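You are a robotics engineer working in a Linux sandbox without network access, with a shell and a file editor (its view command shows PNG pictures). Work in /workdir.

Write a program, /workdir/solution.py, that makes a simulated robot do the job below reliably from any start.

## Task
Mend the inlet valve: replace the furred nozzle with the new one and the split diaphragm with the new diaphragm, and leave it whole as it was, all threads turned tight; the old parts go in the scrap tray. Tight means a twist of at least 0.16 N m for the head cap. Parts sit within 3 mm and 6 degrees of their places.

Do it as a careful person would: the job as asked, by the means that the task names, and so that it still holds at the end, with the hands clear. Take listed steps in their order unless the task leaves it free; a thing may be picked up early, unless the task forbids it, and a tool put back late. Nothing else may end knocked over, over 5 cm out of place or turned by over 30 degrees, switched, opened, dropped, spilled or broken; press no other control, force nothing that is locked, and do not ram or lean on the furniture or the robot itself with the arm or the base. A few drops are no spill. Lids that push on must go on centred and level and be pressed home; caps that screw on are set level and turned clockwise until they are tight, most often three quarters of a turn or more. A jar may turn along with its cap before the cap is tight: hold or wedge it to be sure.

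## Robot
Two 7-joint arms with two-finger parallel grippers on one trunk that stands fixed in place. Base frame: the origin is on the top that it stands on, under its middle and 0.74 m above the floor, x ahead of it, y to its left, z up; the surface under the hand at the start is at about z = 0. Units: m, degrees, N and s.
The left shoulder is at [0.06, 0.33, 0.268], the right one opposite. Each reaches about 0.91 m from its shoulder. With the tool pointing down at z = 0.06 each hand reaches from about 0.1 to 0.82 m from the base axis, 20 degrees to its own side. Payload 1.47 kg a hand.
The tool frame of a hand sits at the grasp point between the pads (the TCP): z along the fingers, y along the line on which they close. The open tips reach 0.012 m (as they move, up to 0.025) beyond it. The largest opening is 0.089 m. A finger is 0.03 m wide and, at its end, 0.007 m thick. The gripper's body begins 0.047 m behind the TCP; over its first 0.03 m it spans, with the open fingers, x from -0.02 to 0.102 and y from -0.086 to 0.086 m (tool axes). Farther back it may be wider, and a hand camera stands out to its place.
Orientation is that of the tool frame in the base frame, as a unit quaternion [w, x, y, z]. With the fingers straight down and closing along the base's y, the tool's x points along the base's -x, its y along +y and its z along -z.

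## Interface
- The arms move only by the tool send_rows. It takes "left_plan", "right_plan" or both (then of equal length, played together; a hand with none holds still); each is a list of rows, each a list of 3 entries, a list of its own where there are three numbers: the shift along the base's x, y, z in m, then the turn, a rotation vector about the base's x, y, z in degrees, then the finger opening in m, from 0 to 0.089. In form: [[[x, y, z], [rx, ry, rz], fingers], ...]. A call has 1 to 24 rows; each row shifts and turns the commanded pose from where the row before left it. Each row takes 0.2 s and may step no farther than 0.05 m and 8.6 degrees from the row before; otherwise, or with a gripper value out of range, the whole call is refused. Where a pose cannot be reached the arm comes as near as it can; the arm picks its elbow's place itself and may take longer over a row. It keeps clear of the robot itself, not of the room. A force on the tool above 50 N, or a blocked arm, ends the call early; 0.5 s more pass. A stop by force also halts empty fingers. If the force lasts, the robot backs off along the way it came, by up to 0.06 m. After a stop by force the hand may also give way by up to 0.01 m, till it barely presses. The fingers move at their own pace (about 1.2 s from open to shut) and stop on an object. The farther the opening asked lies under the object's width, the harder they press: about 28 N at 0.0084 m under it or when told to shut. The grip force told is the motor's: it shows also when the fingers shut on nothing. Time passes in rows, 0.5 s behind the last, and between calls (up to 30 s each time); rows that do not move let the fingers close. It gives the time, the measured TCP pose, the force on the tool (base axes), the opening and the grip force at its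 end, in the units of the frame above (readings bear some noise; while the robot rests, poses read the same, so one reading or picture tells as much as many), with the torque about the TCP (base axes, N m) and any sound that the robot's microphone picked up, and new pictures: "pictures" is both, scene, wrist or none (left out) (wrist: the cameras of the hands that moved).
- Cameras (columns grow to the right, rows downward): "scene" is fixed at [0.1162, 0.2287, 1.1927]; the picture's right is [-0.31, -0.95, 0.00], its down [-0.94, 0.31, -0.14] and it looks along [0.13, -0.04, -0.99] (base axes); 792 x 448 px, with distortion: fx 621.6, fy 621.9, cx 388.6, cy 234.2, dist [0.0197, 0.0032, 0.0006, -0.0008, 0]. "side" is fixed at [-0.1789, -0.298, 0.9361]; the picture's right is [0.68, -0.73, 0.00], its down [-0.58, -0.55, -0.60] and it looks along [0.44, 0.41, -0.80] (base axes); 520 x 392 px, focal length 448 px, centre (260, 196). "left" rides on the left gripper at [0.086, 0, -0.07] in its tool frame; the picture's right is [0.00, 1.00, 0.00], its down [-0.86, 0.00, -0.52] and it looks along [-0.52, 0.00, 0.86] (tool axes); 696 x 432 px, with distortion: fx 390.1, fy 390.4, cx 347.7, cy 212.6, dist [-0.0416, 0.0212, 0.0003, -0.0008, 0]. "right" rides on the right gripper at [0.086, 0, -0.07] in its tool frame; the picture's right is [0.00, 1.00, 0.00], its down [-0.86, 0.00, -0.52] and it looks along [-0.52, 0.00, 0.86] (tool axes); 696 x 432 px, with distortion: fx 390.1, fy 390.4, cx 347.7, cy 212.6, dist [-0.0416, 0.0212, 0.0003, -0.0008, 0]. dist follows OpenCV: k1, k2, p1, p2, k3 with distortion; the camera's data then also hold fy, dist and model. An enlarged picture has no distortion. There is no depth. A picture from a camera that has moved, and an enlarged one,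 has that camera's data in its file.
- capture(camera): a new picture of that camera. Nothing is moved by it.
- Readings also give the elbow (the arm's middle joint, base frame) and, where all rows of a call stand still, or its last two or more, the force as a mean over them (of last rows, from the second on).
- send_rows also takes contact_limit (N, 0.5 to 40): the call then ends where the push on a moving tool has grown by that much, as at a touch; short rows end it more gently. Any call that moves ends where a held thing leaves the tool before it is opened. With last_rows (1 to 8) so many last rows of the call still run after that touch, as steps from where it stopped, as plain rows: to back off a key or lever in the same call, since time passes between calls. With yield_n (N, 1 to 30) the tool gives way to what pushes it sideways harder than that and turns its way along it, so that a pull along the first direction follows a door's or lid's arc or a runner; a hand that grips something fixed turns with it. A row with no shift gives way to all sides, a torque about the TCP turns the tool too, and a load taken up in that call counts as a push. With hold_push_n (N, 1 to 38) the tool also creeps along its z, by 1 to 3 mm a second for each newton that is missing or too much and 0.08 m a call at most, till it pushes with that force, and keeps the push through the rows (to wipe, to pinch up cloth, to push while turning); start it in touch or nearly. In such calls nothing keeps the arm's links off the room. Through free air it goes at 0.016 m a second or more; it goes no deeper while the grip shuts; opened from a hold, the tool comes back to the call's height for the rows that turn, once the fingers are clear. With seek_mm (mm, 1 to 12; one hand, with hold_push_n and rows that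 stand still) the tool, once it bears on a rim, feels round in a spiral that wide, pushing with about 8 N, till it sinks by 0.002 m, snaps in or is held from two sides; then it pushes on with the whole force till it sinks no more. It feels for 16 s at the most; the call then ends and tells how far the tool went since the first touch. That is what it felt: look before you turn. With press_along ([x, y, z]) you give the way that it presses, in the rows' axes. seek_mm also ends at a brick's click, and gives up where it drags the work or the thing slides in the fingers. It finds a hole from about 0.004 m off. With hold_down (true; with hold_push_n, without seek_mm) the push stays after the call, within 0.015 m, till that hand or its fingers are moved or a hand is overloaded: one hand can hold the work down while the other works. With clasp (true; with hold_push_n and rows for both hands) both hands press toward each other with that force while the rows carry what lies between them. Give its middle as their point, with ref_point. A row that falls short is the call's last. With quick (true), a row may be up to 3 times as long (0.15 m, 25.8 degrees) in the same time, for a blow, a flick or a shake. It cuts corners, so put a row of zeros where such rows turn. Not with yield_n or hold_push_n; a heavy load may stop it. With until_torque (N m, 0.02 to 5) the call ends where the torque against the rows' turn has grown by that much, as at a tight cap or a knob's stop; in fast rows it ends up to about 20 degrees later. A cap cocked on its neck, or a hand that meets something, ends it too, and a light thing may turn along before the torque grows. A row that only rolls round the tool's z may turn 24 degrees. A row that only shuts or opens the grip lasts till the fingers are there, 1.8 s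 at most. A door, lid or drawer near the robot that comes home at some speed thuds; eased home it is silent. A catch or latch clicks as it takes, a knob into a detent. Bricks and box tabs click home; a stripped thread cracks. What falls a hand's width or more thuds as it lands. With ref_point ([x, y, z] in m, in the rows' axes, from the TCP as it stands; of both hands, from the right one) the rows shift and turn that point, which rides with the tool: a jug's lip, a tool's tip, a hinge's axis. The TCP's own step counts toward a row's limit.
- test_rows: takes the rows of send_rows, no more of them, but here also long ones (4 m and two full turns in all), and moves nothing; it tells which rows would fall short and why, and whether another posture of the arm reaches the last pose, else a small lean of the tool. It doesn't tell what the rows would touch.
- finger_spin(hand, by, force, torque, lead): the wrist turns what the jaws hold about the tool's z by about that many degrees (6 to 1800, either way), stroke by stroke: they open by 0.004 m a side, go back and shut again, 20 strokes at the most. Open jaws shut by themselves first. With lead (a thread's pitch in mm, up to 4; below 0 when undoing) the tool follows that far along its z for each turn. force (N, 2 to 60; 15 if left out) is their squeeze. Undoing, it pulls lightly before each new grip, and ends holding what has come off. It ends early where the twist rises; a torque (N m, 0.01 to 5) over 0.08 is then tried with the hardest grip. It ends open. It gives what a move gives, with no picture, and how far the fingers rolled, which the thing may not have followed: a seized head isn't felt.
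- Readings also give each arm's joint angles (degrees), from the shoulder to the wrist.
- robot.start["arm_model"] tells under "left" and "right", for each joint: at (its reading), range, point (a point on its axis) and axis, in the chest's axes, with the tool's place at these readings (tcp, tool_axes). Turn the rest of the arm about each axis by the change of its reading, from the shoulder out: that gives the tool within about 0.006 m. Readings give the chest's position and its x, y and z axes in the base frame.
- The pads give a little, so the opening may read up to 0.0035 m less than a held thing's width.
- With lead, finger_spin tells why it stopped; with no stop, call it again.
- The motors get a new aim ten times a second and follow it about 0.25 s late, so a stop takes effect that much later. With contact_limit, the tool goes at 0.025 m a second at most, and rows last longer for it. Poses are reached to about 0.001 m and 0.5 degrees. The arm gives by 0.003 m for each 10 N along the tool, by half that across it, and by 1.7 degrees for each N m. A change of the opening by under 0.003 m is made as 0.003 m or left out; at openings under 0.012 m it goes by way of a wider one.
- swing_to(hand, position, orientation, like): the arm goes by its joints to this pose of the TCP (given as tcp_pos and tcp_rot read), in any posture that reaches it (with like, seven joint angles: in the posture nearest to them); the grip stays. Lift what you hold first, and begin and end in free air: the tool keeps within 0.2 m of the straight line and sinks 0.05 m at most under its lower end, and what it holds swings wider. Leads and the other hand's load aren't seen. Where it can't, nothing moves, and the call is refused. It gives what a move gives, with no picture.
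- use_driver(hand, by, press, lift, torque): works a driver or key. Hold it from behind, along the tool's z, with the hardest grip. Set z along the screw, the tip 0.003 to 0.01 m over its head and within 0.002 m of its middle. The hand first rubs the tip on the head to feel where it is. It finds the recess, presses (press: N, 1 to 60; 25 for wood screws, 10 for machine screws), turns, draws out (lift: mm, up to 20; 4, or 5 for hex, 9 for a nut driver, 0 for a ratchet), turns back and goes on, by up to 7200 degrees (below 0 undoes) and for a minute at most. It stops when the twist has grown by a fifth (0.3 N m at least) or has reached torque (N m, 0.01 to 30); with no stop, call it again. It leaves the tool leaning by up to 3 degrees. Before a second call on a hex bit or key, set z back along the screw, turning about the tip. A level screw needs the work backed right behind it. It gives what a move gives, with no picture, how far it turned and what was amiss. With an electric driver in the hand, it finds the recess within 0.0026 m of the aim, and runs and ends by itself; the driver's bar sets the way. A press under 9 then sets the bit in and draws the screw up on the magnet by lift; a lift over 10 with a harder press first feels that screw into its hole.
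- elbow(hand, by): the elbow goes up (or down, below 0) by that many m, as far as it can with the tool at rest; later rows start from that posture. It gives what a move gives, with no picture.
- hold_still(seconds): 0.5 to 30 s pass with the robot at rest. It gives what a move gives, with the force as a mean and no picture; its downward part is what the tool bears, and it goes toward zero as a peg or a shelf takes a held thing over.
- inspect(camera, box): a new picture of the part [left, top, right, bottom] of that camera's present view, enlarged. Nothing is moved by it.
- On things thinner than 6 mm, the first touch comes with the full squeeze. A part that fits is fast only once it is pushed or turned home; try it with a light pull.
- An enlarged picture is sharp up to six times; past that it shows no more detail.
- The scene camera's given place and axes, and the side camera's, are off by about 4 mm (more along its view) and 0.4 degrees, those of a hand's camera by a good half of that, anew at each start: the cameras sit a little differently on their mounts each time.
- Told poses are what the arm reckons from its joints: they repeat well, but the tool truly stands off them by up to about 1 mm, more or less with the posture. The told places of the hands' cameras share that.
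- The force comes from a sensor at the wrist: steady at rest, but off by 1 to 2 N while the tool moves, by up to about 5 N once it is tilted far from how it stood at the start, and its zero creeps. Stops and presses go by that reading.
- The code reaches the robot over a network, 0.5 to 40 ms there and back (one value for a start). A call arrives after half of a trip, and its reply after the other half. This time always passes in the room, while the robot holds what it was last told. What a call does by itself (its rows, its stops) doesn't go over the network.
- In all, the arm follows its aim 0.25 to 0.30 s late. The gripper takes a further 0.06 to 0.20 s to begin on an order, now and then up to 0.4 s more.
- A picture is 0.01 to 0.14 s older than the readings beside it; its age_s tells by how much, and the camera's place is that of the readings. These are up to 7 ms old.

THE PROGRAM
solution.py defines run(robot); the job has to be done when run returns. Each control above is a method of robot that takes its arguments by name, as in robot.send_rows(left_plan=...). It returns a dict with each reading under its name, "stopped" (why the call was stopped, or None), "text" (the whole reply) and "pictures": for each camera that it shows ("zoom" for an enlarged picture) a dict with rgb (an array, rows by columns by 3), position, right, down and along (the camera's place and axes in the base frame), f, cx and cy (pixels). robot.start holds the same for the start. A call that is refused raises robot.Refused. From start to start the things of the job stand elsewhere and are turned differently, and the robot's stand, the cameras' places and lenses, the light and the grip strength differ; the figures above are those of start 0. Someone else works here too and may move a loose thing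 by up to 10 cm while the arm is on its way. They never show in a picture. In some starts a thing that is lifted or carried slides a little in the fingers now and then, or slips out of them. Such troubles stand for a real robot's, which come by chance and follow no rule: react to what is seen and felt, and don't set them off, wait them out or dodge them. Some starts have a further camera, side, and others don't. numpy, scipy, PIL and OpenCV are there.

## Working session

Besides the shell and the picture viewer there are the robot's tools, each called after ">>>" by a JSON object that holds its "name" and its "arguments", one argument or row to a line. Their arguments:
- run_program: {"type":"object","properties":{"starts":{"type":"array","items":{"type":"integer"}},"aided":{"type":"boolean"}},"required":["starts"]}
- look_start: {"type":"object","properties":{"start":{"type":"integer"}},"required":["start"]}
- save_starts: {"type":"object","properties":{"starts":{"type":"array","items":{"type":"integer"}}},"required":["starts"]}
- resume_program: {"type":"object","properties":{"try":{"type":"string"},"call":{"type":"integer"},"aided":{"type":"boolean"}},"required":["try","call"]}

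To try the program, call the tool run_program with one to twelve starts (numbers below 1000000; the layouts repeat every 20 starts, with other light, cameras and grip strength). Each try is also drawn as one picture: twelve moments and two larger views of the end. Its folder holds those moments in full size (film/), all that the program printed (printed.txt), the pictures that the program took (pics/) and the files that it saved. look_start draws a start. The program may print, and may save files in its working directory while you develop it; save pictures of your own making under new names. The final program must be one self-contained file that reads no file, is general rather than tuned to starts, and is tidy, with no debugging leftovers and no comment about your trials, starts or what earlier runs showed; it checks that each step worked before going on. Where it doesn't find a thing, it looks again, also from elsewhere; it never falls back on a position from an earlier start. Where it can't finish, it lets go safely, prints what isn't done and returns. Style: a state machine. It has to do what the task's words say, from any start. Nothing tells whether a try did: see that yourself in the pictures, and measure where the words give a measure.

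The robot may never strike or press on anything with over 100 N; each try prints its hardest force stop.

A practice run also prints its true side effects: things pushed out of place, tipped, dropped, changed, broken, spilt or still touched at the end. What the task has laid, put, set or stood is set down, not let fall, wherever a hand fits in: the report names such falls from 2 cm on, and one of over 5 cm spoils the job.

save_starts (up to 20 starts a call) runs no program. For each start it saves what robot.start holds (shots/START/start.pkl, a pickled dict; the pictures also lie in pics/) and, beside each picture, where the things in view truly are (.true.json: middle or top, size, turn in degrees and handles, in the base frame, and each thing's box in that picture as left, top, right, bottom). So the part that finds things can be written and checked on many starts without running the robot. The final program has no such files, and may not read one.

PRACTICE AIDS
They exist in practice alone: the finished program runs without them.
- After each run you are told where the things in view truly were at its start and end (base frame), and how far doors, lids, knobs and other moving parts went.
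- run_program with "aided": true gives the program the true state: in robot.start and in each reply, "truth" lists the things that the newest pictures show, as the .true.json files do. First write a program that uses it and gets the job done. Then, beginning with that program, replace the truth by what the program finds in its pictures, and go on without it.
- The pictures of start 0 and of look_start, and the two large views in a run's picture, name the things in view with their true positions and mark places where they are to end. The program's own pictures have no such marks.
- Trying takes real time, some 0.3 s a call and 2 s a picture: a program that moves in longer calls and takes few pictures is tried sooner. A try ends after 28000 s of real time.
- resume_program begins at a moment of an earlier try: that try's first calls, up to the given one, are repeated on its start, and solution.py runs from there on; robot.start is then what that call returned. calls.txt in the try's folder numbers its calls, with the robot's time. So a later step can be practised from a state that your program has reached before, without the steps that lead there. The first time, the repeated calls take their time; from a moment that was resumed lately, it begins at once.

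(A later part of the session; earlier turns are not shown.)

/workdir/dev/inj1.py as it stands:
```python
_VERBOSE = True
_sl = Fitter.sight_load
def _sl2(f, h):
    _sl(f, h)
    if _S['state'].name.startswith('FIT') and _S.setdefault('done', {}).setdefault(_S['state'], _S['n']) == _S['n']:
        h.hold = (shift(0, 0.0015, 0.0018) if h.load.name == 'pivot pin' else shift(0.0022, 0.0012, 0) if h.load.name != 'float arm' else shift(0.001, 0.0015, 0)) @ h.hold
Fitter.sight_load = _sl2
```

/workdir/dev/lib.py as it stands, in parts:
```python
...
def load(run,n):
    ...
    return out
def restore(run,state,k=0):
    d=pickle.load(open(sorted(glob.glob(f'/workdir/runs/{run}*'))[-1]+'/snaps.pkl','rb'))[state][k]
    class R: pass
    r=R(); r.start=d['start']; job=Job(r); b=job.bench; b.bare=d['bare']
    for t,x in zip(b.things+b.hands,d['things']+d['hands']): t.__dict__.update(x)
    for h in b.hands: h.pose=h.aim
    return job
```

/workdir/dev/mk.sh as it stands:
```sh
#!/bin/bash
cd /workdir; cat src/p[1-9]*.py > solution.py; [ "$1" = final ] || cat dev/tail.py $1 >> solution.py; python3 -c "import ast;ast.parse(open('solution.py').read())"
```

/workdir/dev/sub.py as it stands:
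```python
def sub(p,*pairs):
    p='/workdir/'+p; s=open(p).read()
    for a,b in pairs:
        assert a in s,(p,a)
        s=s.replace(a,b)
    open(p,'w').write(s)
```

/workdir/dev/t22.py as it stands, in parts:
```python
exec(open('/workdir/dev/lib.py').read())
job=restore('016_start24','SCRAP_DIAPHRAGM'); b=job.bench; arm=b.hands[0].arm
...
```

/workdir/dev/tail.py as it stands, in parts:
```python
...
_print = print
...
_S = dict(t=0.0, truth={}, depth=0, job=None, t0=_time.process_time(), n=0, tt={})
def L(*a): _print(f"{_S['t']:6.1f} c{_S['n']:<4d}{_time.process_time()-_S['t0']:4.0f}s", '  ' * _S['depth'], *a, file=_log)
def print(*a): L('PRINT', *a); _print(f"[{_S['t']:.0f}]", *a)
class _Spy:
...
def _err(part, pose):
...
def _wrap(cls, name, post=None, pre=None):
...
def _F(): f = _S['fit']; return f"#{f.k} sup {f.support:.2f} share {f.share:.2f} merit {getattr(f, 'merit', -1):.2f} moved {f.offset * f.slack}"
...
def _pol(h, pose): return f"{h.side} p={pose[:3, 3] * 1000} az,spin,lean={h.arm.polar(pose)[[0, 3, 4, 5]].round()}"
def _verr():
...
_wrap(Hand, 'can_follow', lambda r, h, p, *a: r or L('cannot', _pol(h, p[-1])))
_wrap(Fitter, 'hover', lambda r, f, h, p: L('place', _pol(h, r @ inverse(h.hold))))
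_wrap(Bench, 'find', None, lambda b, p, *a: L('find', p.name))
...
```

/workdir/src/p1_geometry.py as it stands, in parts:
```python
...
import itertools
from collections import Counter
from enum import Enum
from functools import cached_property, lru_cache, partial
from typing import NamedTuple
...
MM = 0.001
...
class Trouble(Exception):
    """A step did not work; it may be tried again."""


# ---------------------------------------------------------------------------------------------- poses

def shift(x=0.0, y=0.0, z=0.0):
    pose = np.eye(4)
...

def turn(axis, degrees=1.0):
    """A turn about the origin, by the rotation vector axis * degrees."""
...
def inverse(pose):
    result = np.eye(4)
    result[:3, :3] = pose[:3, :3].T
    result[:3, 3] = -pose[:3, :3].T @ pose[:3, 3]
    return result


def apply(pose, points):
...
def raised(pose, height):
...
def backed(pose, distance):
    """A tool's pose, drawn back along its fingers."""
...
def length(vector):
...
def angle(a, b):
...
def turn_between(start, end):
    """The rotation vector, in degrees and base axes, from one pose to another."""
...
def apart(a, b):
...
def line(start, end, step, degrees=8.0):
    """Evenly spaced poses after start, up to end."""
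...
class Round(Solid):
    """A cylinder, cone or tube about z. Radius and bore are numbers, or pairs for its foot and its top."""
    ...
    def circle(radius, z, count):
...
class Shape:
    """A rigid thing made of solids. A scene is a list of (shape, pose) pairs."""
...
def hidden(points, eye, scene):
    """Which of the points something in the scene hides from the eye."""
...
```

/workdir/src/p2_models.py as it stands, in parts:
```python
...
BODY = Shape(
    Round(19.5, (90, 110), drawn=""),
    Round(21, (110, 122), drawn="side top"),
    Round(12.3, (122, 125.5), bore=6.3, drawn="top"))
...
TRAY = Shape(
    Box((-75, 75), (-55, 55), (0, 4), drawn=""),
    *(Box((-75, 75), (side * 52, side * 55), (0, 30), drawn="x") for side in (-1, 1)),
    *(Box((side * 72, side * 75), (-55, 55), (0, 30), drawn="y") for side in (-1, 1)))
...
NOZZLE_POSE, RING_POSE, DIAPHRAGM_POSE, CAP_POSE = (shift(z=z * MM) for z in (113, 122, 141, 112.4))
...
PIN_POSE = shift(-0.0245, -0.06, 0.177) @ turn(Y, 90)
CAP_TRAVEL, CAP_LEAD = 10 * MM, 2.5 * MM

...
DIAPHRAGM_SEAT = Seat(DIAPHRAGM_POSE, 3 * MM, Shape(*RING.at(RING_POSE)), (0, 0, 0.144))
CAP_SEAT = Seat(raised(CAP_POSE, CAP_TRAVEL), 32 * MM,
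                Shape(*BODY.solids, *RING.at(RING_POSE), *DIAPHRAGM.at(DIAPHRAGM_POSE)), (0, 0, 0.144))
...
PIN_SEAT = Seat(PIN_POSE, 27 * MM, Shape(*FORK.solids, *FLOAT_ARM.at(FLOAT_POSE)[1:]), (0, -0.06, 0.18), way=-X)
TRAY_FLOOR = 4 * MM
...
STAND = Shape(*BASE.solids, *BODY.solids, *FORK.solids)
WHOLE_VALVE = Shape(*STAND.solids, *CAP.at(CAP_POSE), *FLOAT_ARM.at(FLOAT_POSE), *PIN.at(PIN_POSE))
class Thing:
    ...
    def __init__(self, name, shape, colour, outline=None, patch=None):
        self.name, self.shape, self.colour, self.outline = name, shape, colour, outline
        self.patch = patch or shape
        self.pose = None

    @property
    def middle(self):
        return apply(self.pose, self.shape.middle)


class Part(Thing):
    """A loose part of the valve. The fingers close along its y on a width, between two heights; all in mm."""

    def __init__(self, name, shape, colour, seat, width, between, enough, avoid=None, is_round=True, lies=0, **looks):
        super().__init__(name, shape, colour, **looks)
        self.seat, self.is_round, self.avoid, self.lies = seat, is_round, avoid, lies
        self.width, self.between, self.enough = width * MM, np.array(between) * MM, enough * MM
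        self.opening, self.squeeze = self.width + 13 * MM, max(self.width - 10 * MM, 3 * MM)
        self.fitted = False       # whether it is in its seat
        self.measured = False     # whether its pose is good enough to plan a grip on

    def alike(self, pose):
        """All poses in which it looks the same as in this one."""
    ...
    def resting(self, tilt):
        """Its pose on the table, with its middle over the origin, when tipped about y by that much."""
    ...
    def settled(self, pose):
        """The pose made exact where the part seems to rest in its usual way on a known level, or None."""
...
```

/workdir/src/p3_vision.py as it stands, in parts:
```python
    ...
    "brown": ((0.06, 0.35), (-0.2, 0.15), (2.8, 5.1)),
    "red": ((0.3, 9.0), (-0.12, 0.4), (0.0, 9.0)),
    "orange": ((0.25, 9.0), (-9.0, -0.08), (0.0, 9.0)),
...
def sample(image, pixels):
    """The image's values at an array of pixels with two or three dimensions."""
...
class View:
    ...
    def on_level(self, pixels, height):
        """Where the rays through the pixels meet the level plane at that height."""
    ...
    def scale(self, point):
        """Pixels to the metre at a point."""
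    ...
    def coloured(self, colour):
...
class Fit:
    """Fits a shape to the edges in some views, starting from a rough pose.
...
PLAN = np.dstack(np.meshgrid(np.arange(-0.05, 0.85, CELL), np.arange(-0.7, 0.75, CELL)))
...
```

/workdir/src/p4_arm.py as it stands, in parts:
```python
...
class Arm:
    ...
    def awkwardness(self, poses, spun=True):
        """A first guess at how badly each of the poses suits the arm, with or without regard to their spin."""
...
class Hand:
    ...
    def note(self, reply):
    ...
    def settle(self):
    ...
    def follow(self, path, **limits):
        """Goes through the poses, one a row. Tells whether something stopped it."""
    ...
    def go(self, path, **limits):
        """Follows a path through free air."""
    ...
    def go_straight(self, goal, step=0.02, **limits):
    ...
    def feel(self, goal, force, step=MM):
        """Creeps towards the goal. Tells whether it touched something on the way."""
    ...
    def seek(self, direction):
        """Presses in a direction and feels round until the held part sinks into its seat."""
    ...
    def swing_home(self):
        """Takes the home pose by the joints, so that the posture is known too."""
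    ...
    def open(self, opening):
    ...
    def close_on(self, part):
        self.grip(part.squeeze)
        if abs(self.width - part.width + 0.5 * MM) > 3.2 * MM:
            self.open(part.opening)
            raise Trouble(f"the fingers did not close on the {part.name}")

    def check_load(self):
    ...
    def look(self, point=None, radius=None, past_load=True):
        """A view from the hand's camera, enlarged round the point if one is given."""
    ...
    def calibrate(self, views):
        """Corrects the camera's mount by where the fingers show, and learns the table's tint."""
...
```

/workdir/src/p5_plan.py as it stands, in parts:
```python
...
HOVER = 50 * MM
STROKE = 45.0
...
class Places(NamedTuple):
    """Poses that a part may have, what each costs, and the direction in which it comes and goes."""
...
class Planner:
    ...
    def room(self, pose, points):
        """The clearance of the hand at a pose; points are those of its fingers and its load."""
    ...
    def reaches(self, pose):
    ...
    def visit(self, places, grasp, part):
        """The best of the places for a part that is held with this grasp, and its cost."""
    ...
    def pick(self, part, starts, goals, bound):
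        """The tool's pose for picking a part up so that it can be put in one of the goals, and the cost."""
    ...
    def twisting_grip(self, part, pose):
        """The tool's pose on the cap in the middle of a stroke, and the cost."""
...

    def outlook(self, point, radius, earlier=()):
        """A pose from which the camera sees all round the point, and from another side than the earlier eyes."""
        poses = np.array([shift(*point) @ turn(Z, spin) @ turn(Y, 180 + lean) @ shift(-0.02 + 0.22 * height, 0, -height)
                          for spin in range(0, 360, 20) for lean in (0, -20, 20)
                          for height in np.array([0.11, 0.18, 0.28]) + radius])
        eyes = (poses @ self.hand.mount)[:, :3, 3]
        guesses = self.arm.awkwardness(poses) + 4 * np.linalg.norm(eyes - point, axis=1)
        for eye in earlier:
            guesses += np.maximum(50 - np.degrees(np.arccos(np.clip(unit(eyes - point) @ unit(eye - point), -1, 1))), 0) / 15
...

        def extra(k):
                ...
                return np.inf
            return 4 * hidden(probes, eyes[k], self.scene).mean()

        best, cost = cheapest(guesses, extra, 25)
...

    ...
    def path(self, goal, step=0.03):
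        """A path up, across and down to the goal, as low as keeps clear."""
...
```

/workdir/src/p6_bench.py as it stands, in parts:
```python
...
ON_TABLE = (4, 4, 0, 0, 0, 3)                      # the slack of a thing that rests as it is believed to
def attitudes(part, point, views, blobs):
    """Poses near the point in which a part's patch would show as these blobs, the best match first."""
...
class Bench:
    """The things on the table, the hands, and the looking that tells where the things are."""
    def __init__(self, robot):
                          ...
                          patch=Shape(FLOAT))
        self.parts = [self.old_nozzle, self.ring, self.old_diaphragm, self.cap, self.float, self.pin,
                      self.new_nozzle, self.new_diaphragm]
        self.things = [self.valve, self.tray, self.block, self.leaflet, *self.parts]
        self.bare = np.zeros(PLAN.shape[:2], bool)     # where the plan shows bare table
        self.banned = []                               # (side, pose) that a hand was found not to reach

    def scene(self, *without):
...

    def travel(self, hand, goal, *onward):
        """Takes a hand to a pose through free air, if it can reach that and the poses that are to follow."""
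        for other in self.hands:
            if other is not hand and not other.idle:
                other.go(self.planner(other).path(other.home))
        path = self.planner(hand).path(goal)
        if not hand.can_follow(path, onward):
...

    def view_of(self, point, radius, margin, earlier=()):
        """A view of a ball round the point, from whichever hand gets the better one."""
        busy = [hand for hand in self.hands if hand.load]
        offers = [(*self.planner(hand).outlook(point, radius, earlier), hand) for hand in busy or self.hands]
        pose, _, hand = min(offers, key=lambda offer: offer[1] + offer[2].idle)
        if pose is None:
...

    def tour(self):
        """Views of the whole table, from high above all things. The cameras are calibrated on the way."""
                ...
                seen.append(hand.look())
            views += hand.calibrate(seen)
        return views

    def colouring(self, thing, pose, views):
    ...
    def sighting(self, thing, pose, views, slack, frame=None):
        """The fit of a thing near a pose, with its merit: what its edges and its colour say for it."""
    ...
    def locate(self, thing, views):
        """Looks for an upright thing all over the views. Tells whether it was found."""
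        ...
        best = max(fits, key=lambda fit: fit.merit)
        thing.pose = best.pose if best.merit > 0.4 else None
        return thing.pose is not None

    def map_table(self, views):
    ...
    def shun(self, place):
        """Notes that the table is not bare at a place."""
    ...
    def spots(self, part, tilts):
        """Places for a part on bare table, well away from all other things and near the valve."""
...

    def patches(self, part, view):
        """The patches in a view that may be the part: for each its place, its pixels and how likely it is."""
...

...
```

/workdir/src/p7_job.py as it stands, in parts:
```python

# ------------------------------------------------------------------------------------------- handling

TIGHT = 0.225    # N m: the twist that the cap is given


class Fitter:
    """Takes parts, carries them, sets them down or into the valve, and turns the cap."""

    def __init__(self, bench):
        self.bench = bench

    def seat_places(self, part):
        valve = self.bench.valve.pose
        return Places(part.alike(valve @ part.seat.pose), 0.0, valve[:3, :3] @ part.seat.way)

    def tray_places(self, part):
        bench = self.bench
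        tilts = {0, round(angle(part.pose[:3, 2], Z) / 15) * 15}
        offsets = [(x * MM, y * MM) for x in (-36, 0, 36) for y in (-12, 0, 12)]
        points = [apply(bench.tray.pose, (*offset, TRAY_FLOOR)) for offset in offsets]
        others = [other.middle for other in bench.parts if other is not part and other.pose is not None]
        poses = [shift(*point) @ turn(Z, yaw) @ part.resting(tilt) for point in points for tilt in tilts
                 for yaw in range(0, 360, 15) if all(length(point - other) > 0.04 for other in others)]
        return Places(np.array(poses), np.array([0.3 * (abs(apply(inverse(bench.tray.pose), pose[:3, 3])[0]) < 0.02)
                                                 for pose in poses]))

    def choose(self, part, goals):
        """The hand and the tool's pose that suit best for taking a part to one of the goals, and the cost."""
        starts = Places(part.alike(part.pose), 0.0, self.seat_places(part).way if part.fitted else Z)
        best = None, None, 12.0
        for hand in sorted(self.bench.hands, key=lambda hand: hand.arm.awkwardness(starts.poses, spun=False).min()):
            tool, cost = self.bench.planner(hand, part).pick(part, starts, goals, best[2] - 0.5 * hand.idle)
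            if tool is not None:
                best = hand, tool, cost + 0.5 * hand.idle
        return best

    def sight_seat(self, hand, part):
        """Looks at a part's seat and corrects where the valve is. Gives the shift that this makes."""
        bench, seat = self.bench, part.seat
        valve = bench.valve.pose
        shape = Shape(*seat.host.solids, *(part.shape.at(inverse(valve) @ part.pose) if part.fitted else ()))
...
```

```bash
cd /workdir && cp -r src /tmp/src_v1 && python3 - <<'E'
exec(open('dev/sub.py').read())
sub('src/p1_geometry.py',
('''    result = np.eye(4)
    result[:3, :3] = pose[:3, :3].T
    result[:3, 3] = -pose[:3, :3].T @ pose[:3, 3]
    return result
''','''    return np.linalg.inv(pose)
'''),
('from collections import Counter\n','from collections import Counter\nfrom contextlib import contextmanager, suppress\n'),
('from functools import cached_property, lru_cache, partial','from functools import cached_property, lru_cache'),
('''    """A step did not work; it may be tried again."""
''','''    """A step did not work; it may be tried again."""


class Misfit(Trouble):
    """A part did not go home, which may be the fault of the part before it."""
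'''))
sub('src/p2_models.py',
('''        self.pose = None

    @property
    def middle(self):
        return apply(self.pose, self.shape.middle)
''','''        self.pose = None
        self.measured = False     # whether the pose is good enough to work by

    @property
    def middle(self):
        return apply(self.pose, self.shape.middle)

    @property
    def radius(self):
        return length(self.shape.size) / 2
'''),
('''        self.measured = False     # whether its pose is good enough to plan a grip on
''','''        self.suspect = False      # whether it has to come out of its seat to be fitted anew
'''))
sub('src/p3_vision.py',
('"red": ((0.3, 9.0), (-0.12, 0.4)','"red": ((0.3, 9.0), (-0.3, 0.4)'))

s=open('src/p6_bench.py').read()
a=s.index('    def patches(self')
s=s[:a]+'''    def patches(self, part, view, height):
        """The patches in a view that may be the part at that height: their places, pixels and likelihoods."""
        floors = [thing for thing in (self.valve, self.tray, self.block) if thing.colour != part.colour]
        ground = (view.coloured("table") | view.coloured("wood")).astype(np.float32)
        found = []
        for pixels in view.blobs(part.colour, self.scene(part, *floors)):
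            centre = pixels.mean(0)
            point = view.on_level(centre, height)[0]
            size = len(pixels) / view.scale(point) ** 2 / (0.75 * np.sort(part.patch.size)[1:].prod())
            if 0.15 < size < 2.0 and (point[:2] > PLAN[0, 0]).all() and (point[:2] < PLAN[-1, -1]).all():
                around = centre + Round.circle(0.75 * part.patch.size.max() * view.scale(point), 0, 24)[:, :2]
                found.append((point, pixels, min(size, 1 / size) * (0.1 + sample(ground, around).mean())))
        return found

    def candidates(self, part, views):
        """Points on the table where the part may lie, the likeliest first."""
        height = part.patch.size.min() / 2
        found = [(point, odds) for view in views for point, _, odds in self.patches(part, view, height)]
        points = []
        while found:
            point, _ = max(found, key=lambda a: a[1] + sum(b[1] for b in found if length(a[0] - b[0]) < 0.03))
            found = [other for other in found if length(other[0] - point) > 0.04]
            points.append(point)
        return points

    def examine(self, part, point):
        """Measures a part that seems to lie about the point, from two sides. Tells whether it is there."""
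        views, blobs = [], []
        for margin in (0.035, 0.02):
            views.append(self.view_of(point, part.radius, margin, [view.eye for view in views]))
            patches = self.patches(part, views[-1], point[2])
            if not patches:
                return False
            point, pixels, _ = max(patches, key=lambda patch: patch[2] / (0.03 + length(patch[0] - point)))
            blobs.append(pixels)
        poses = attitudes(part, point, views, blobs)
        usual = [pose for pose in poses[5:] if abs(angle(pose[:3, 2], Z) - part.lies) < 1]
        slack = (3, 3, 3, 10, 10, 0 if part.is_round else 10)
        fits = [self.sighting(part, pose, views, slack, pose) for pose in poses[:5] + usual[:1]]
        rests = [part.settled(fit.pose) for fit in fits]
        for fit in fits:
            fit.merit *= 0.8 if apply(fit.pose, part.shape.corners)[:, 2].min() > -3 * MM else 0.4
        fits += [self.sighting(part, rest, views, ON_TABLE) for rest in rests if rest is not None]
        best = max(fits, key=lambda fit: fit.merit)
        if best.merit > 0.35:
            part.pose, part.measured = best.pose, True
        return part.measured

    def seat_of(self, part):
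        """The part's pose in its seat, and the direction in which it comes out."""
        return self.valve.pose @ part.seat.pose, self.valve.pose[:3, :3] @ part.seat.way

    def is_seated(self, part, view):
        home, _ = self.seat_of(part)
        fit = self.sighting(part, home, [view], (4, 4, 0, 0, 0, 2))
        return fit.merit > 0.35 and apart(fit.pose, home) < 2.5 * MM

    def find_on_valve(self, part, point):
        """Looks for a part that was last known near the valve's top: in its seat, part way in, or lying there."""
        home, way = self.seat_of(part)
        if self.is_seated(part, self.view_of(apply(home, part.shape.middle), part.radius, 0.01)):
            part.pose, part.measured, part.fitted = home, True, True
        elif self.examine(part, point):
            offset = part.pose[:3, 3] - home[:3, 3]
            out, tilt = offset @ way, angle(part.pose[:3, 2], home[:3, 2])
            part.fitted = length(offset - out * way) < 4 * MM and out < part.seat.depth + 3 * MM and tilt < 12
            part.suspect = part.fitted and out > 3 * MM

    def find(self, part):
        """Looks for a part round where it last was, and then all over the table."""
        last, views = None if part.pose is None else part.middle, self.overview
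        part.fitted = False
        if last is not None:
            if length(last - apply(self.seat_of(part)[0], part.shape.middle)) < 0.1:
                self.find_on_valve(part, last)
            if part.measured:
                return
            views = [self.view_of(last * (1, 1, 0), 0.12, 1.0)]
        for fresh in (False, True):
            for point in self.candidates(part, self.tour() if fresh else views)[:3]:
                if self.examine(part, point):
                    return
        raise Trouble(f"the {part.name} is nowhere to be seen")

    def in_tray(self, part):
        local = apply(inverse(self.tray.pose), part.middle)
        return bool((np.abs(local) < TRAY.high).all())
'''
open('src/p6_bench.py','w').write(s)
sub('src/p6_bench.py',
('''        self.parts = [self.old_nozzle, self.ring, self.old_diaphragm, self.cap, self.float, self.pin,
                      self.new_nozzle, self.new_diaphragm]
''','''        self.spares = [self.new_nozzle, self.new_diaphragm]
        self.scrap = [self.old_nozzle, self.old_diaphragm]
        self.parts = [self.old_nozzle, self.new_nozzle, self.ring, self.old_diaphragm, self.new_diaphragm,
                      self.cap, self.float, self.pin]     # in the order in which they go on
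'''),
('''        self.bare = np.zeros(PLAN.shape[:2], bool)     # where the plan shows bare table
''','''        self.overview = []                             # the last views of the whole table
        self.bare = np.zeros(PLAN.shape[:2], bool)     # where the plan shows bare table
'''),
('''            views += hand.calibrate(seen)
        return views''','''            views += hand.calibrate(seen)
        self.overview = views
        return views'''),
('''        thing.pose = best.pose if best.merit > 0.4 else None
        return thing.pose is not None
''','''        thing.measured = best.merit > 0.4
        if thing.measured:
            thing.pose = best.pose
        return thing.measured
'''),
)

s=open('src/p7_job.py').read()
s=s[:s.index('# ------------------------------------------------------------------------------------------- handling')]
s+='''# ------------------------------------------------------------------------------------------- handling

TIGHT = 0.225    # N m: the twist that the cap is given


class Thread(Enum):
    FREE = "the cap is off its thread"
    ENGAGED = "the cap is on its thread"
    TIGHT = "the cap has been given its twist"


class Fitter:
    """Takes parts, carries them, sets them down or into the valve, and turns the cap."""

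    def __init__(self, bench):
        self.bench = bench
        self.thread = Thread.ENGAGED

    def seat_places(self, part):
        home, way = self.bench.seat_of(part)
        return Places(part.alike(home), 0.0, way)

    def table_places(self, part):
        return self.bench.spots(part, {part.lies, -part.lies})

    def tray_places(self, part):
        bench = self.bench
        others = [other.middle for other in bench.parts if other is not part]
        tilts = {0, round(angle(part.pose[:3, 2], Z) / 15) * 15}
        poses, costs = [], []
        for x, y, tilt in itertools.product((-36, 0, 36), (-12, 0, 12), tilts):
            point = apply(bench.tray.pose, (x * MM, y * MM, TRAY_FLOOR))
            if all(length(point - other) > 0.04 for other in others):
                poses += [shift(*point) @ turn(Z, yaw) @ part.resting(tilt) for yaw in range(0, 360, 15)]
                costs += [0.0 if x else 0.3] * 24
        return Places(np.array(poses), np.array(costs))

    def choose(self, part, goals):
        """The hand and the tool's pose that suit best for taking a part to one of the goals."""
        starts = Places(part.alike(part.pose), 0.0, self.bench.seat_of(part)[1] if part.fitted else Z)
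        best, bound = (None, None), 12.0
        for hand in sorted(self.bench.hands, key=lambda hand: hand.arm.awkwardness(starts.poses, spun=False).min()):
            tool, cost = self.bench.planner(hand, part).pick(part, starts, goals, bound - 0.5 * hand.idle)
            if tool is not None:
                best, bound = (hand, tool), cost + 0.5 * hand.idle
        return best

    def sight_seat(self, hand, part):
        """Looks at a part's seat and corrects where the valve is. Gives the shift that this makes."""
        bench, seat = self.bench, part.seat
        valve = bench.valve.pose
        shape = Shape(*seat.host.solids, *(part.shape.at(inverse(valve) @ part.pose) if part.fitted else ()))
        view = hand.look(apply(valve, seat.mouth), 0.04)
        fit = Fit(shape, valve, [view], (3, 3, 0, 0, 0, 0), bench.scene(part))
        if fit.support < 0.25:
            raise Trouble(f"the seat of the {part.name} does not show")
        correction = fit.pose @ inverse(valve)
        for thing in (bench.valve, *(other for other in bench.parts if other.fitted)):
            thing.pose = correction @ thing.pose
        return correction

    def sight_loose(self, hand, thing):
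        """Looks at a loose thing and corrects where it is. Gives the shift that this makes."""
        fit = self.bench.sighting(thing, thing.pose, [hand.look(thing.middle, thing.radius + 8 * MM)], ON_TABLE)
        if fit.merit < 0.35:
            thing.measured = False
            raise Trouble(f"the {thing.name} is not where it was")
        correction, thing.pose = fit.pose @ inverse(thing.pose), fit.pose
        return correction

    def sight_load(self, hand):
        """Looks how the part sits between the fingers, which squash it if it is soft."""
        part, pose = hand.load, hand.pose @ hand.hold
        view = hand.look(apply(pose, part.shape.middle), part.radius + 8 * MM, past_load=False)
        squashed = hand.pose @ np.diag([1, min((hand.width + 0.2 * MM) / part.width, 1), 1, 1]) @ hand.hold
        fit = Fit(part.shape, squashed, [view], (0.3, 0.3, 5, 0, 10, 0), (), hand.pose)
        if fit.support < 0.25:
            raise Trouble(f"the {part.name} does not show between the fingers")
        seen = fit.pose @ inverse(squashed) @ pose
        if apart(seen, pose) > 1.5 * MM or length(turn_between(seen, pose)) > 4:
            hand.hold = inverse(hand.pose) @ seen

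    def reach_round(self, hand, part, tool):
        """Brings the open fingers round a part, after a last look at it."""
        hand.opening = part.opening
        self.bench.travel(hand, backed(tool, HOVER), tool)
        tool = (self.sight_seat if part.fitted else self.sight_loose)(hand, part) @ tool
        hand.go_straight(backed(tool, HOVER - 12 * MM))
        if hand.follow(line(hand.aim, tool, 4 * MM), contact_limit=5):
            hand.go_straight(backed(tool, HOVER), 0.01)
            part.measured = part.fitted
            raise Trouble(f"the fingers met something on their way round the {part.name}")

    def take(self, hand, part, tool):
        """Picks a part up, out of its seat if it is in it."""
        way, depth = (self.bench.seat_of(part)[1], part.seat.depth) if part.fitted else (Z, 0.0)
        self.reach_round(hand, part, tool)
        hand.close_on(part)
        hand.load, hand.hold = part, inverse(hand.aim) @ part.pose
        if hand.follow(line(hand.aim, shift(*way * (depth + 10 * MM)) @ hand.aim, 4 * MM), contact_limit=15):
            self.let_go(hand)
            if part is self.bench.cap and part.fitted:
                self.thread = Thread.ENGAGED
            raise Trouble(f"the {part.name} does not come free")
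        part.fitted = part.suspect = False

    def best_place(self, hand, places):
        place, _ = self.bench.planner(hand).visit(places, inverse(hand.hold), hand.load)
        if place is None:
            raise Trouble(f"the {hand.load.name} cannot be put in its place as it is held")
        return place

    def let_go(self, hand):
        """Opens the fingers and draws them back."""
        part = hand.load
        part.pose = hand.pose @ hand.hold
        hand.open(part.opening)
        hand.go_straight(backed(hand.aim, HOVER), 0.01)

    def set_down(self, hand, places, floor=None):
        """Sets the held part down gently on one of the places, which lie on the table or on a loose floor."""
        part, place = hand.load, self.best_place(hand, places)
        tool = place @ inverse(hand.hold)
        self.bench.travel(hand, raised(tool, 0.035), tool, backed(tool, HOVER))
        if floor:
            place = self.sight_loose(hand, floor) @ place
        self.sight_load(hand)
        tool = place @ inverse(hand.hold)
        if hand.follow(line(hand.aim, raised(tool, 6 * MM), 4 * MM), contact_limit=3):
            self.bench.shun(place)
            raise Trouble(f"something is in the way of the {part.name}")
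        hand.feel(raised(tool, -4 * MM), 2.0)
        self.let_go(hand)
        part.pose = place
        self.sight_loose(hand, part)

    def insert(self, hand):
        """Puts the held part into its seat, feeling round for it where it does not go in."""
        bench, part, seat = self.bench, hand.load, hand.load.seat
        places = self.seat_places(part)
        place, way = self.best_place(hand, places), places.way
        tool = place @ inverse(hand.hold)
        peek = backed(shift(*way * (seat.depth + 10 * MM)) @ tool, 0.03)
        aside = peek @ shift(*(apply(inverse(peek) @ bench.valve.pose, seat.mouth)[:2] - seat.sight))
        planner = bench.planner(hand)
        if planner.room(aside, planner.points()) > 6 * MM and planner.reaches(aside):
            peek = aside
        bench.travel(hand, peek, tool, backed(tool, HOVER))
        place = self.sight_seat(hand, part) @ place
        self.sight_load(hand)
        tool = place @ inverse(hand.hold)
        hand.go(planner.path(shift(*way * (seat.depth + 6 * MM)) @ tool, 0.012))
        hand.feel(shift(*way * -3 * MM) @ tool, 4.0)
        for _ in range(2):
            if (hand.pose[:3, 3] - tool[:3, 3]) @ way > 2 * MM:
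                hand.seek(-way)
        if (hand.pose[:3, 3] - tool[:3, 3]) @ way > 2 * MM:
            hand.go_straight(shift(*way * (seat.depth + 8 * MM)) @ hand.aim, 4 * MM)
            raise Misfit(f"the {part.name} does not go into its seat")
        self.let_go(hand)
        part.pose, part.fitted, part.measured = place, True, False
        self.sight_seat(hand, part)
        part.measured = bench.is_seated(part, hand.look(part.middle, part.radius + 8 * MM))

    def carrier(self, part, places):
        """The hand that holds the part so that it can go to the places, by way of the table if need be."""
        for hand in self.bench.hands:
            if hand.load is part:
                return hand
        for _ in range(3):
            hand, tool = self.choose(part, places(part))
            if hand:
                self.take(hand, part, tool)
                return hand
            if not any(self.move(part, self.bench.spots(part, tilts)) for tilts in ((part.lies,), (90, -90))):
                break
        part.measured = part.fitted
        raise Trouble(f"no grip suits the {part.name} as it lies")

    def move(self, part, spots):
        """Moves a part to one of the spots on the table. Tells whether there was a grip for that."""
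        hand, tool = self.choose(part, spots)
        if hand:
            self.take(hand, part, tool)
            self.set_down(hand, spots)
        return hand is not None

    def put_aside(self, part):
        self.set_down(self.carrier(part, self.table_places), self.table_places(part))

    def scrap(self, part):
        self.set_down(self.carrier(part, self.tray_places), self.tray_places(part), self.bench.tray)

    def fit(self, part):
        self.insert(self.carrier(part, self.seat_places))

    @contextmanager
    def hand_round(self, cap):
        """Keeps a hand round the cap in the valve. Gives it and the tool's pose in the cap's frame."""
        offers = [(*self.bench.planner(hand, cap).twisting_grip(cap, cap.pose), hand) for hand in self.bench.hands]
        tool, _, hand = min(offers, key=lambda offer: offer[1] + 0.5 * offer[2].idle)
        if tool is None:
            raise Trouble("no hand can turn the cap")
        self.reach_round(hand, cap, tool)
        self.thread = Thread.ENGAGED
        try:
            yield hand, inverse(cap.pose) @ hand.aim
        finally:
            hand.open(cap.opening)
            hand.go_straight(backed(hand.aim, HOVER))

    def turns_in(self, cap):
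        """By how many turns the cap is reckoned to be down its thread."""
        return (self.bench.seat_of(cap)[0][2, 3] - cap.pose[2, 3]) / CAP_LEAD

    def twist(self, hand, grasp, start, end, step, **limits):
        """Turns the gripped cap from one angle to another, following its thread. Tells whether that was stopped."""
        cap, before = self.bench.cap, hand.pose
        turns_in = self.turns_in(cap)
        goal = raised(cap.pose, np.clip((end - start) / 360, turns_in - CAP_TURNS, turns_in) * CAP_LEAD)
        stopped = hand.follow(line(hand.aim, goal @ turn(Z, end) @ grasp, 0.01, step), **limits)
        turned = turn_between(before, hand.pose)[2] / 360
        cap.pose = raised(cap.pose, np.clip(turned, turns_in - CAP_TURNS, turns_in) * CAP_LEAD)
        return stopped

    def regrip(self, hand, grasp, at):
        """Grips the cap anew at an angle. Gives what the twist read while the fingers were open."""
        cap = self.bench.cap
        hand.open(cap.opening)
        hand.go(line(hand.aim, cap.pose @ turn(Z, at) @ grasp, 0.01, 22))
        hand.settle()
        zero = hand.torque[2]
        hand.close_on(cap)
        return zero

    @staticmethod
    def lifts(hand):
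        """Whether what the hand grips follows a light pull."""
        hand.settle()
        rest, force = hand.aim, hand.force[2]
        hand.follow([raised(rest, k * MM) for k in (1, 2, 3)])
        hand.settle()
        pull = force - hand.force[2]
        hand.follow([rest])
        return pull < 2.5

    def unscrew(self, cap):
        """Turns the cap until a light pull lifts it, and leaves it there."""
        with self.hand_round(cap) as (hand, grasp):
            for _ in range(28):
                self.regrip(hand, grasp, -STROKE)
                if self.twist(hand, grasp, -STROKE, STROKE, 15, until_torque=1.2):
                    raise Trouble("the cap does not turn")
                if self.turns_in(cap) < 0.04 and self.lifts(hand):
                    self.thread = Thread.FREE
                    return
            raise Trouble("the cap does not come off its thread")

    def tighten(self, cap):
        """Runs the cap down its thread, and then creeps up to the twist that it needs."""
        with self.hand_round(cap) as (hand, grasp):
            for _ in range(28):
                zero = self.regrip(hand, grasp, STROKE)
                step = 10 if self.turns_in(cap) < CAP_TURNS - 0.6 else 4
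                if not self.twist(hand, grasp, STROKE, -STROKE, step, until_torque=0.08):
                    hand.settle()
                    if hand.torque[2] - zero < 0.07:
                        continue
                for at in np.arange(turn_between(cap.pose @ grasp, hand.aim)[2], -STROKE - 10, -2):
                    hand.settle()
                    if hand.torque[2] - zero > TIGHT:
                        cap.suspect = self.turns_in(cap) < CAP_TURNS - 0.75
                        if cap.suspect:
                            raise Misfit("the cap sticks before it is down")
                        self.thread = Thread.TIGHT
                        return
                    self.twist(hand, grasp, at, at - 2, 3)
            cap.suspect = True
            raise Misfit("the cap does not get tight")


# -------------------------------------------------------------------------------------- state machine

class State(Enum):
    SURVEY = "survey the table"
    FIND = "find the {}"
    UNSCREW = "unscrew the {}"
    PUT_ASIDE = "put the {} aside"
    SCRAP = "put the {} in the scrap tray"
    FIT = "fit the {}"
    TIGHTEN = "tighten the {}"
    CHECK = "check the finished work"
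    DONE = "nothing"


class Job:
    """The state machine. Each state acts on one thing; what is then known of the things decides the next state."""

    TRIES, STEPS = 6, 90

    def __init__(self, robot):
        self.bench = Bench(robot)
        self.fitter = fitter = Fitter(self.bench)
        self.troubles = (Trouble, robot.Refused)
        self.failures = Counter()
        self.surveyed = self.checked = False
        self.actions = {State.SURVEY: self.survey, State.FIND: self.find, State.UNSCREW: fitter.unscrew,
                        State.PUT_ASIDE: fitter.put_aside, State.SCRAP: fitter.scrap, State.FIT: fitter.fit,
                        State.TIGHTEN: fitter.tighten, State.CHECK: self.check}

    @property
    def stack(self):
        """The parts in the valve, the innermost first."""
        return [part for part in self.bench.parts if part.fitted]

    def next_state(self):
        """The next state and its thing. A part left in the fingers by a failure gets every second try as it is."""
        bench = self.bench
        if not self.surveyed:
            return State.SURVEY, bench.valve
        for thing in (*bench.parts, bench.tray):
            if not thing.measured:
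                return State.FIND, thing
        state, part = self.next_work()
        for hand in bench.hands:
            if hand.load and (hand.load is not part or self.failures[state, part] % 2 == 0):
                return State.PUT_ASIDE, hand.load
        return state, part

    def next_work(self):
        """Strips the valve down to what may stay in it, and builds it up from there."""
        bench, stack = self.bench, self.stack
        wanted = [part for part in bench.parts if part not in bench.scrap]
        for part in bench.scrap:
            if not part.fitted and (bench.holds(part) or not bench.in_tray(part)):
                return State.SCRAP, part
        for part in wanted:
            if not part.fitted and not bench.holds(part) and part.middle[2] > BODY.low[2]:
                return State.PUT_ASIDE, part
        if stack != wanted[:len(stack)] or any(part.suspect for part in stack):
            if stack[-1] is bench.cap and self.fitter.thread is not Thread.FREE:
                return State.UNSCREW, bench.cap
            return State.SCRAP if stack[-1] in bench.scrap else State.PUT_ASIDE, stack[-1]
        if bench.cap.fitted and self.fitter.thread is not Thread.TIGHT:
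            return State.TIGHTEN, bench.cap
        if stack != wanted:
            return State.FIT, wanted[len(stack)]
        return State.DONE if self.checked else State.CHECK, bench.valve

    def survey(self, valve):
        bench = self.bench
        for hand in bench.hands:
            hand.go_straight(raised(hand.aim, max(hand.home[2, 3] - hand.aim[2, 3], 0)))
        for hand in bench.hands:
            hand.swing_home()
        views = bench.tour()
        valve.shape = WHOLE_VALVE
        if not bench.locate(valve, views):
            raise Trouble("the valve is nowhere to be seen")
        for thing in (bench.leaflet, bench.tray, bench.block):
            bench.locate(thing, views)
        valve.shape = STAND
        for part in bench.parts:
            if part not in bench.spares:
                part.pose = valve.pose @ (CAP_POSE if part is bench.cap else part.seat.pose)
                part.fitted = part.measured = True
        bench.map_table(views)
        self.surveyed = True

    def find(self, thing):
        if isinstance(thing, Part):
            self.bench.find(thing)
        elif not self.bench.locate(thing, self.bench.tour()):
            raise Trouble(f"the {thing.name} is nowhere to be seen")

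    def check(self, valve):
        """Looks once more at the tray and at the top of the valve."""
        bench = self.bench
        view = bench.view_of(bench.tray.middle, bench.tray.radius, 0.01)
        for thing in (bench.tray, *bench.scrap):
            thing.measured = bench.sighting(thing, thing.pose, [view], ON_TABLE).merit > 0.35
        view = bench.view_of(apply(valve.pose, PIN_SEAT.mouth), 0.06, 1.0)
        for part in (bench.float, bench.pin):
            part.measured = bench.is_seated(part, view)
        self.checked = True

    def let_go_safely(self):
        """Sets down what a hand still holds, wherever it first touches if need be, and takes both hands away."""
        for hand in self.bench.hands:
            if hand.load:
                with suppress(*self.troubles):
                    self.fitter.put_aside(hand.load)
            if hand.load:
                with suppress(*self.troubles):
                    hand.feel(raised(hand.aim, -hand.aim[2, 3]), 2.0, 5 * MM)
                    self.fitter.let_go(hand)
        for hand in self.bench.hands:
            with suppress(*self.troubles):
                self.bench.park(hand)

    def undone(self):
        bench = self.bench
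        steps = [(State.SCRAP, part) for part in bench.scrap
                 if not (part.measured and bench.tray.measured and bench.in_tray(part))]
        steps += [(State.FIT, part) for part in bench.parts
                  if part not in bench.scrap and not (part.fitted and part.measured)]
        if self.fitter.thread is not Thread.TIGHT:
            steps.append((State.TIGHTEN, bench.cap))
        return [state.value.format(thing.name) for state, thing in steps] or [State.CHECK.value]

    def run(self):
        for _ in range(self.STEPS):
            state, thing = step = self.next_state()
            if state is State.DONE or self.failures[step] >= self.TRIES:
                break
            try:
                self.actions[state](thing)
            except self.troubles as trouble:
                print(f"Could not {state.value.format(thing.name)}: {trouble}.")
                self.failures[step] += 1
                below = [part for part in self.stack if part is not thing]
                if isinstance(trouble, Misfit) and self.failures[step] % 2 == 0 and below:
                    below[-1].suspect = True
        self.let_go_safely()
        print("The valve is mended." if state is State.DONE else "Not done: " + "; ".join(self.undone()) + ".")


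def run(robot):
    Job(robot).run()
'''
open('src/p7_job.py','w').write(s)
sub('src/p2_models.py',
('CAP_TRAVEL, CAP_LEAD = 10 * MM, 2.5 * MM','CAP_TURNS, CAP_LEAD = 4, 2.5 * MM'),
('raised(CAP_POSE, CAP_TRAVEL)','raised(CAP_POSE, CAP_TURNS * CAP_LEAD)'))
sub('src/p6_bench.py',
('''        for other in self.hands:
            if other is not hand and not other.idle:
                other.go(self.planner(other).path(other.home))
''','''        for other in self.hands:
            if other is not hand:
                self.park(other)
'''),
('''    def travel(self, hand''','''    def holds(self, part):
        return any(hand.load is part for hand in self.hands)

    def park(self, hand):
        if not hand.idle:
            hand.go(self.planner(hand).path(hand.home))

    def travel(self, hand'''))
sub('src/p4_arm.py',
('''            self.open(part.opening)
            raise Trouble(f"the fingers did not close''','''            self.open(part.opening)
            part.measured = part.fitted
            raise Trouble(f"the fingers did not close'''))
E
grep -n "CAP_TRAVEL\|partial" src/*
```

```text
(no output)
```

```bash
cd /workdir && python3 - <<'E'
exec(open('dev/sub.py').read())
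sub('src/p5_plan.py',
('def outlook(self, point, radius, earlier=()):','def outlook(self, point, radius, earlier, hiders):'),
('hidden(probes, eyes[k], self.scene)','hidden(probes, eyes[k], hiders)'))
sub('src/p6_bench.py',
('''        offers = [(*self.planner(hand).outlook(point, radius, earlier), hand) for hand in busy or self.hands]
''','''        hiders = self.scene(*(thing for thing in self.things if not thing.measured))
        offers = [(*self.planner(hand).outlook(point, radius, earlier, hiders), hand) for hand in busy or self.hands]
'''))
s=open('dev/tail.py').read()
s=s[:s.index("_wrap(Fitter, 'hover'")]+'''_wrap(Fitter, 'best_place', lambda r, f, h, p: L('place', _pol(h, r @ inverse(h.hold))))
_wrap(Fitter, 'choose', lambda r, f, p, g: L('choose', p.name, None if r[1] is None else _pol(r[0], r[1]) + f" hold {apply(inverse(r[1]), p.middle) * 1000} pitch {angle(r[1][:3, 2], -p.pose[:3, 2]):.0f}"))
_wrap(Fitter, 'sight_seat', lambda r, f, h, p: L('sight_seat', p.name, _F(), _verr()))
_wrap(Fitter, 'sight_loose', lambda r, f, h, p: L('sight_loose', p.name, _F(), _err(p, p.pose)))
_wrap(Fitter, 'sight_load', lambda r, f, h: L('sight_load', h.load.name, _F(), _err(h.load, h.pose @ h.hold), '' if h.hold is _S['hold'] else '| CHANGED from ' + _err(h.load, h.pose @ _S['hold'])), lambda f, h: _S.__setitem__('hold', h.hold))
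_wrap(Bench, 'is_seated', lambda r, b, p, v: L('seated', p.name, r, _F(), _err(p, b.seat_of(p)[0])))
_wrap(Hand, 'close_on', lambda r, h, p: p.name == 'head cap' and _S.get('quiet') or L('closed', p.name, f'w={h.width * 1000:.1f} F={h.force}'))
_wrap(Hand, 'feel', lambda r, h, g, *a: L('feel', r, 'left', (h.pose[:3, 3] - g[:3, 3]) * 1000, 'F', h.force, _pol(h, h.pose)))
def _ptw(r, f, h, g, a, b, *x, **k): _S['quiet'] = True; (r or abs(a - b) < 10) and L('twist', round(a), round(b), r, f'T={h.torque[2]:.3f} F={h.force} turns={f.turns_in(f.bench.cap):.2f}')
_wrap(Fitter, 'twist', _ptw)
_wrap(Hand, 'seek', lambda r, h, d: L('seek', h.pose[:3, 3] * 1000, 'F', h.force, _S['text'][-260:].replace('\\n', ' ') if _VERBOSE else ''))
def _snap(job, key):
    b = job.bench
    d = dict(start=_S['start'], n=_S['n'], V=_S.get('V'), bare=b.bare, thread=job.fitter.thread.name,
             things=[{k: v for k, v in t.__dict__.items() if k in ('pose', 'fitted', 'measured', 'suspect')} for t in b.things],
             hands=[{**{k: v for k, v in h.__dict__.items() if k in ('aim', 'opening', 'mount', 'tint', 'hold')}, 'load': h.load and h.load.name} for h in b.hands])
    _snaps[_S['n']] = _snaps[key] = d
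_snaps = {}
def run(robot):
    spy = _Spy(robot)
    if _RESUME:
        d = _pk.load(open(f'/workdir/runs/{_RESUME[0]}/snaps.pkl', 'rb'))[_RESUME[1]]
        spy.start = d['start']; _S['V'] = d['V']; _S['n'] = d['n']
    _S['start'] = {k: v for k, v in spy.start.items() if k != 'pictures'}
    _S['start']['pictures'] = {k: spy.start['pictures'][k] for k in ('left', 'right')}
    job = _S['job'] = Job(spy)
    if _RESUME:
        b = job.bench; b.bare = d['bare']; rep = spy.hold_still(seconds=0.5); job.surveyed = True; job.fitter.thread = Thread[d['thread']]
        for t, x in zip(b.things + b.hands, d['things'] + d['hands']): t.__dict__.update(x)
        for h in b.hands: h.note(rep); h.load = next((p for p in b.parts if p.name == h.load), None)
    for st, act in list(job.actions.items()):
        def g(th, st=st, act=act):
            L('==', st.name, th.name); _S['quiet'] = False; _S['state'] = st; _snap(job, f'{st.name} {th.name}')
            if _STOP and _STOP(st, th): raise KeyboardInterrupt
            try: return act(th)
            except Trouble:
                if 'fit' in _S: L('last fit', _F())
                raise
        job.actions[st] = g
    try: job.run()
    except KeyboardInterrupt: pass
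    except Exception: L(_tb.format_exc()); _print(_tb.format_exc()[-600:])
    _pk.dump(_fits, open('fits.pkl', 'wb')); _pk.dump(_snaps, open('snaps.pkl', 'wb'))
_RESUME = _STOP = None
_VERBOSE = False
'''
open('dev/tail.py','w').write(s)
s=open('dev/lib.py').read()
s=s[:s.index('def restore')]+'''def restore(run,key):
    d=pickle.load(open(sorted(glob.glob(f'/workdir/runs/{run}*'))[-1]+'/snaps.pkl','rb'))[key]
    class R: Refused=Trouble
    r=R(); r.start=d['start']; job=Job(r); b=job.bench; b.bare=d['bare']
    for t,x in zip(b.things+b.hands,d['things']+d['hands']): t.__dict__.update(x)
    for h in b.hands: h.pose=h.aim; h.load=next((p for p in b.parts if p.name==h.load),None)
    return job
'''
open('dev/lib.py','w').write(s)
open('dev/inj1.py','w').write('''_VERBOSE = True
_sl = Fitter.sight_load
def _sl2(f, h):
    _sl(f, h)
    if _S['state'].name == 'FIT' and _S.setdefault('done', {}).setdefault(h.load.name, _S['n']) == _S['n']:
        h.hold = (shift(0, 0.0015, 0.0018) if h.load.name == 'pivot pin' else shift(0.0022, 0.0012, 0) if h.load.name != 'float arm' else shift(0.001, 0.0015, 0)) @ h.hold
Fitter.sight_load = _sl2
''')
E
dev/mk.sh dev/inj1.py
```

```text
(no output)
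```

>>> {"name": "run_program", "arguments": {
  "starts": [24,25],
  "aided": true
}}

```text
start 24: the program ran to its end; ended at 859 s after 519 calls; force stops 0; side effects: none; picture: runs/017_start24/film.png
truly, at the start (base frame, m): new nozzle middle [0.454, -0.153, 0.014], turned -139.0 degrees; new diaphragm middle [0.386, 0.153, 0.007], turned 53.0 degrees; float arm middle [0.33, -0.173, 0.147], turned -90.0 degrees; pivot pin middle [0.327, -0.135, 0.177], turned -90.0 degrees; head cap middle [0.33, -0.075, 0.141], turned -90.0 degrees; scrap tray top [0.246, -0.447, 0.004], turned -55.0 degrees; leaflet middle [0.61, 0.152, 0.133], turned -93.0 degrees; spares block middle [0.198, -0.029, 0.009], turned -95.0 degrees
truly, at the end (base frame, m): new nozzle middle [0.329, -0.075, 0.127], turned -124.0 degrees; new diaphragm middle [0.329, -0.075, 0.148], turned 40.0 degrees; float arm middle [0.329, -0.173, 0.147], turned -92.0 degrees; pivot pin middle [0.327, -0.135, 0.177], turned -90.0 degrees; head cap middle [0.33, -0.075, 0.142], turned -102.0 degrees; furred nozzle middle [0.237, -0.454, 0.018], turned -164.0 degrees; split diaphragm middle [0.276, -0.468, 0.011], turned -180.0 degrees; scrap tray top [0.246, -0.447, 0.004], turned -55.0 degrees
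[859] The valve is mended.

start 25: the program ran to its end; ended at 1370 s after 867 calls; force stops 0; side effects: none; picture: runs/017_start25/film.png
truly, at the start (base frame, m): new nozzle middle [0.251, 0.089, 0.014], turned 165.0 degrees; new diaphragm middle [0.416, 0.256, 0.007], turned 127.0 degrees; float arm middle [0.33, 0.077, 0.147], turned -90.0 degrees; pivot pin middle [0.327, 0.115, 0.177], turned -90.0 degrees; head cap middle [0.33, 0.175, 0.141], turned -90.0 degrees; scrap tray top [0.242, -0.195, 0.004], turned -125.0 degrees; spares block middle [0.267, 0.333, 0.009], turned -66.0 degrees
truly, at the end (base frame, m): seat ring middle [0.33, 0.175, 0.133], turned -101.0 degrees; new diaphragm middle [0.33, 0.175, 0.148], turned 92.0 degrees; float arm middle [0.33, 0.077, 0.147], turned -90.0 degrees; pivot pin middle [0.327, 0.116, 0.177], turned -91.0 degrees; head cap middle [0.33, 0.175, 0.142], turned -75.0 degrees; furred nozzle middle [0.212, -0.218, 0.018], turned -119.0 degrees; split diaphragm middle [0.252, -0.159, 0.011], turned -131.0 degrees; scrap tray top [0.242, -0.195, 0.004], turned -125.0 degrees
[454] Could not fit the new nozzle: the new nozzle does not go into its seat.
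[471] Could not fit the new nozzle: the new nozzle does not go into its seat.
[680] Could not find the new diaphragm: the new diaphragm is nowhere to be seen.
[886] Could not tighten the head cap: the cap sticks before it is down.
[1082] Could not fit the head cap: the head cap does not go into its seat.
[1370] The valve is mended.
```

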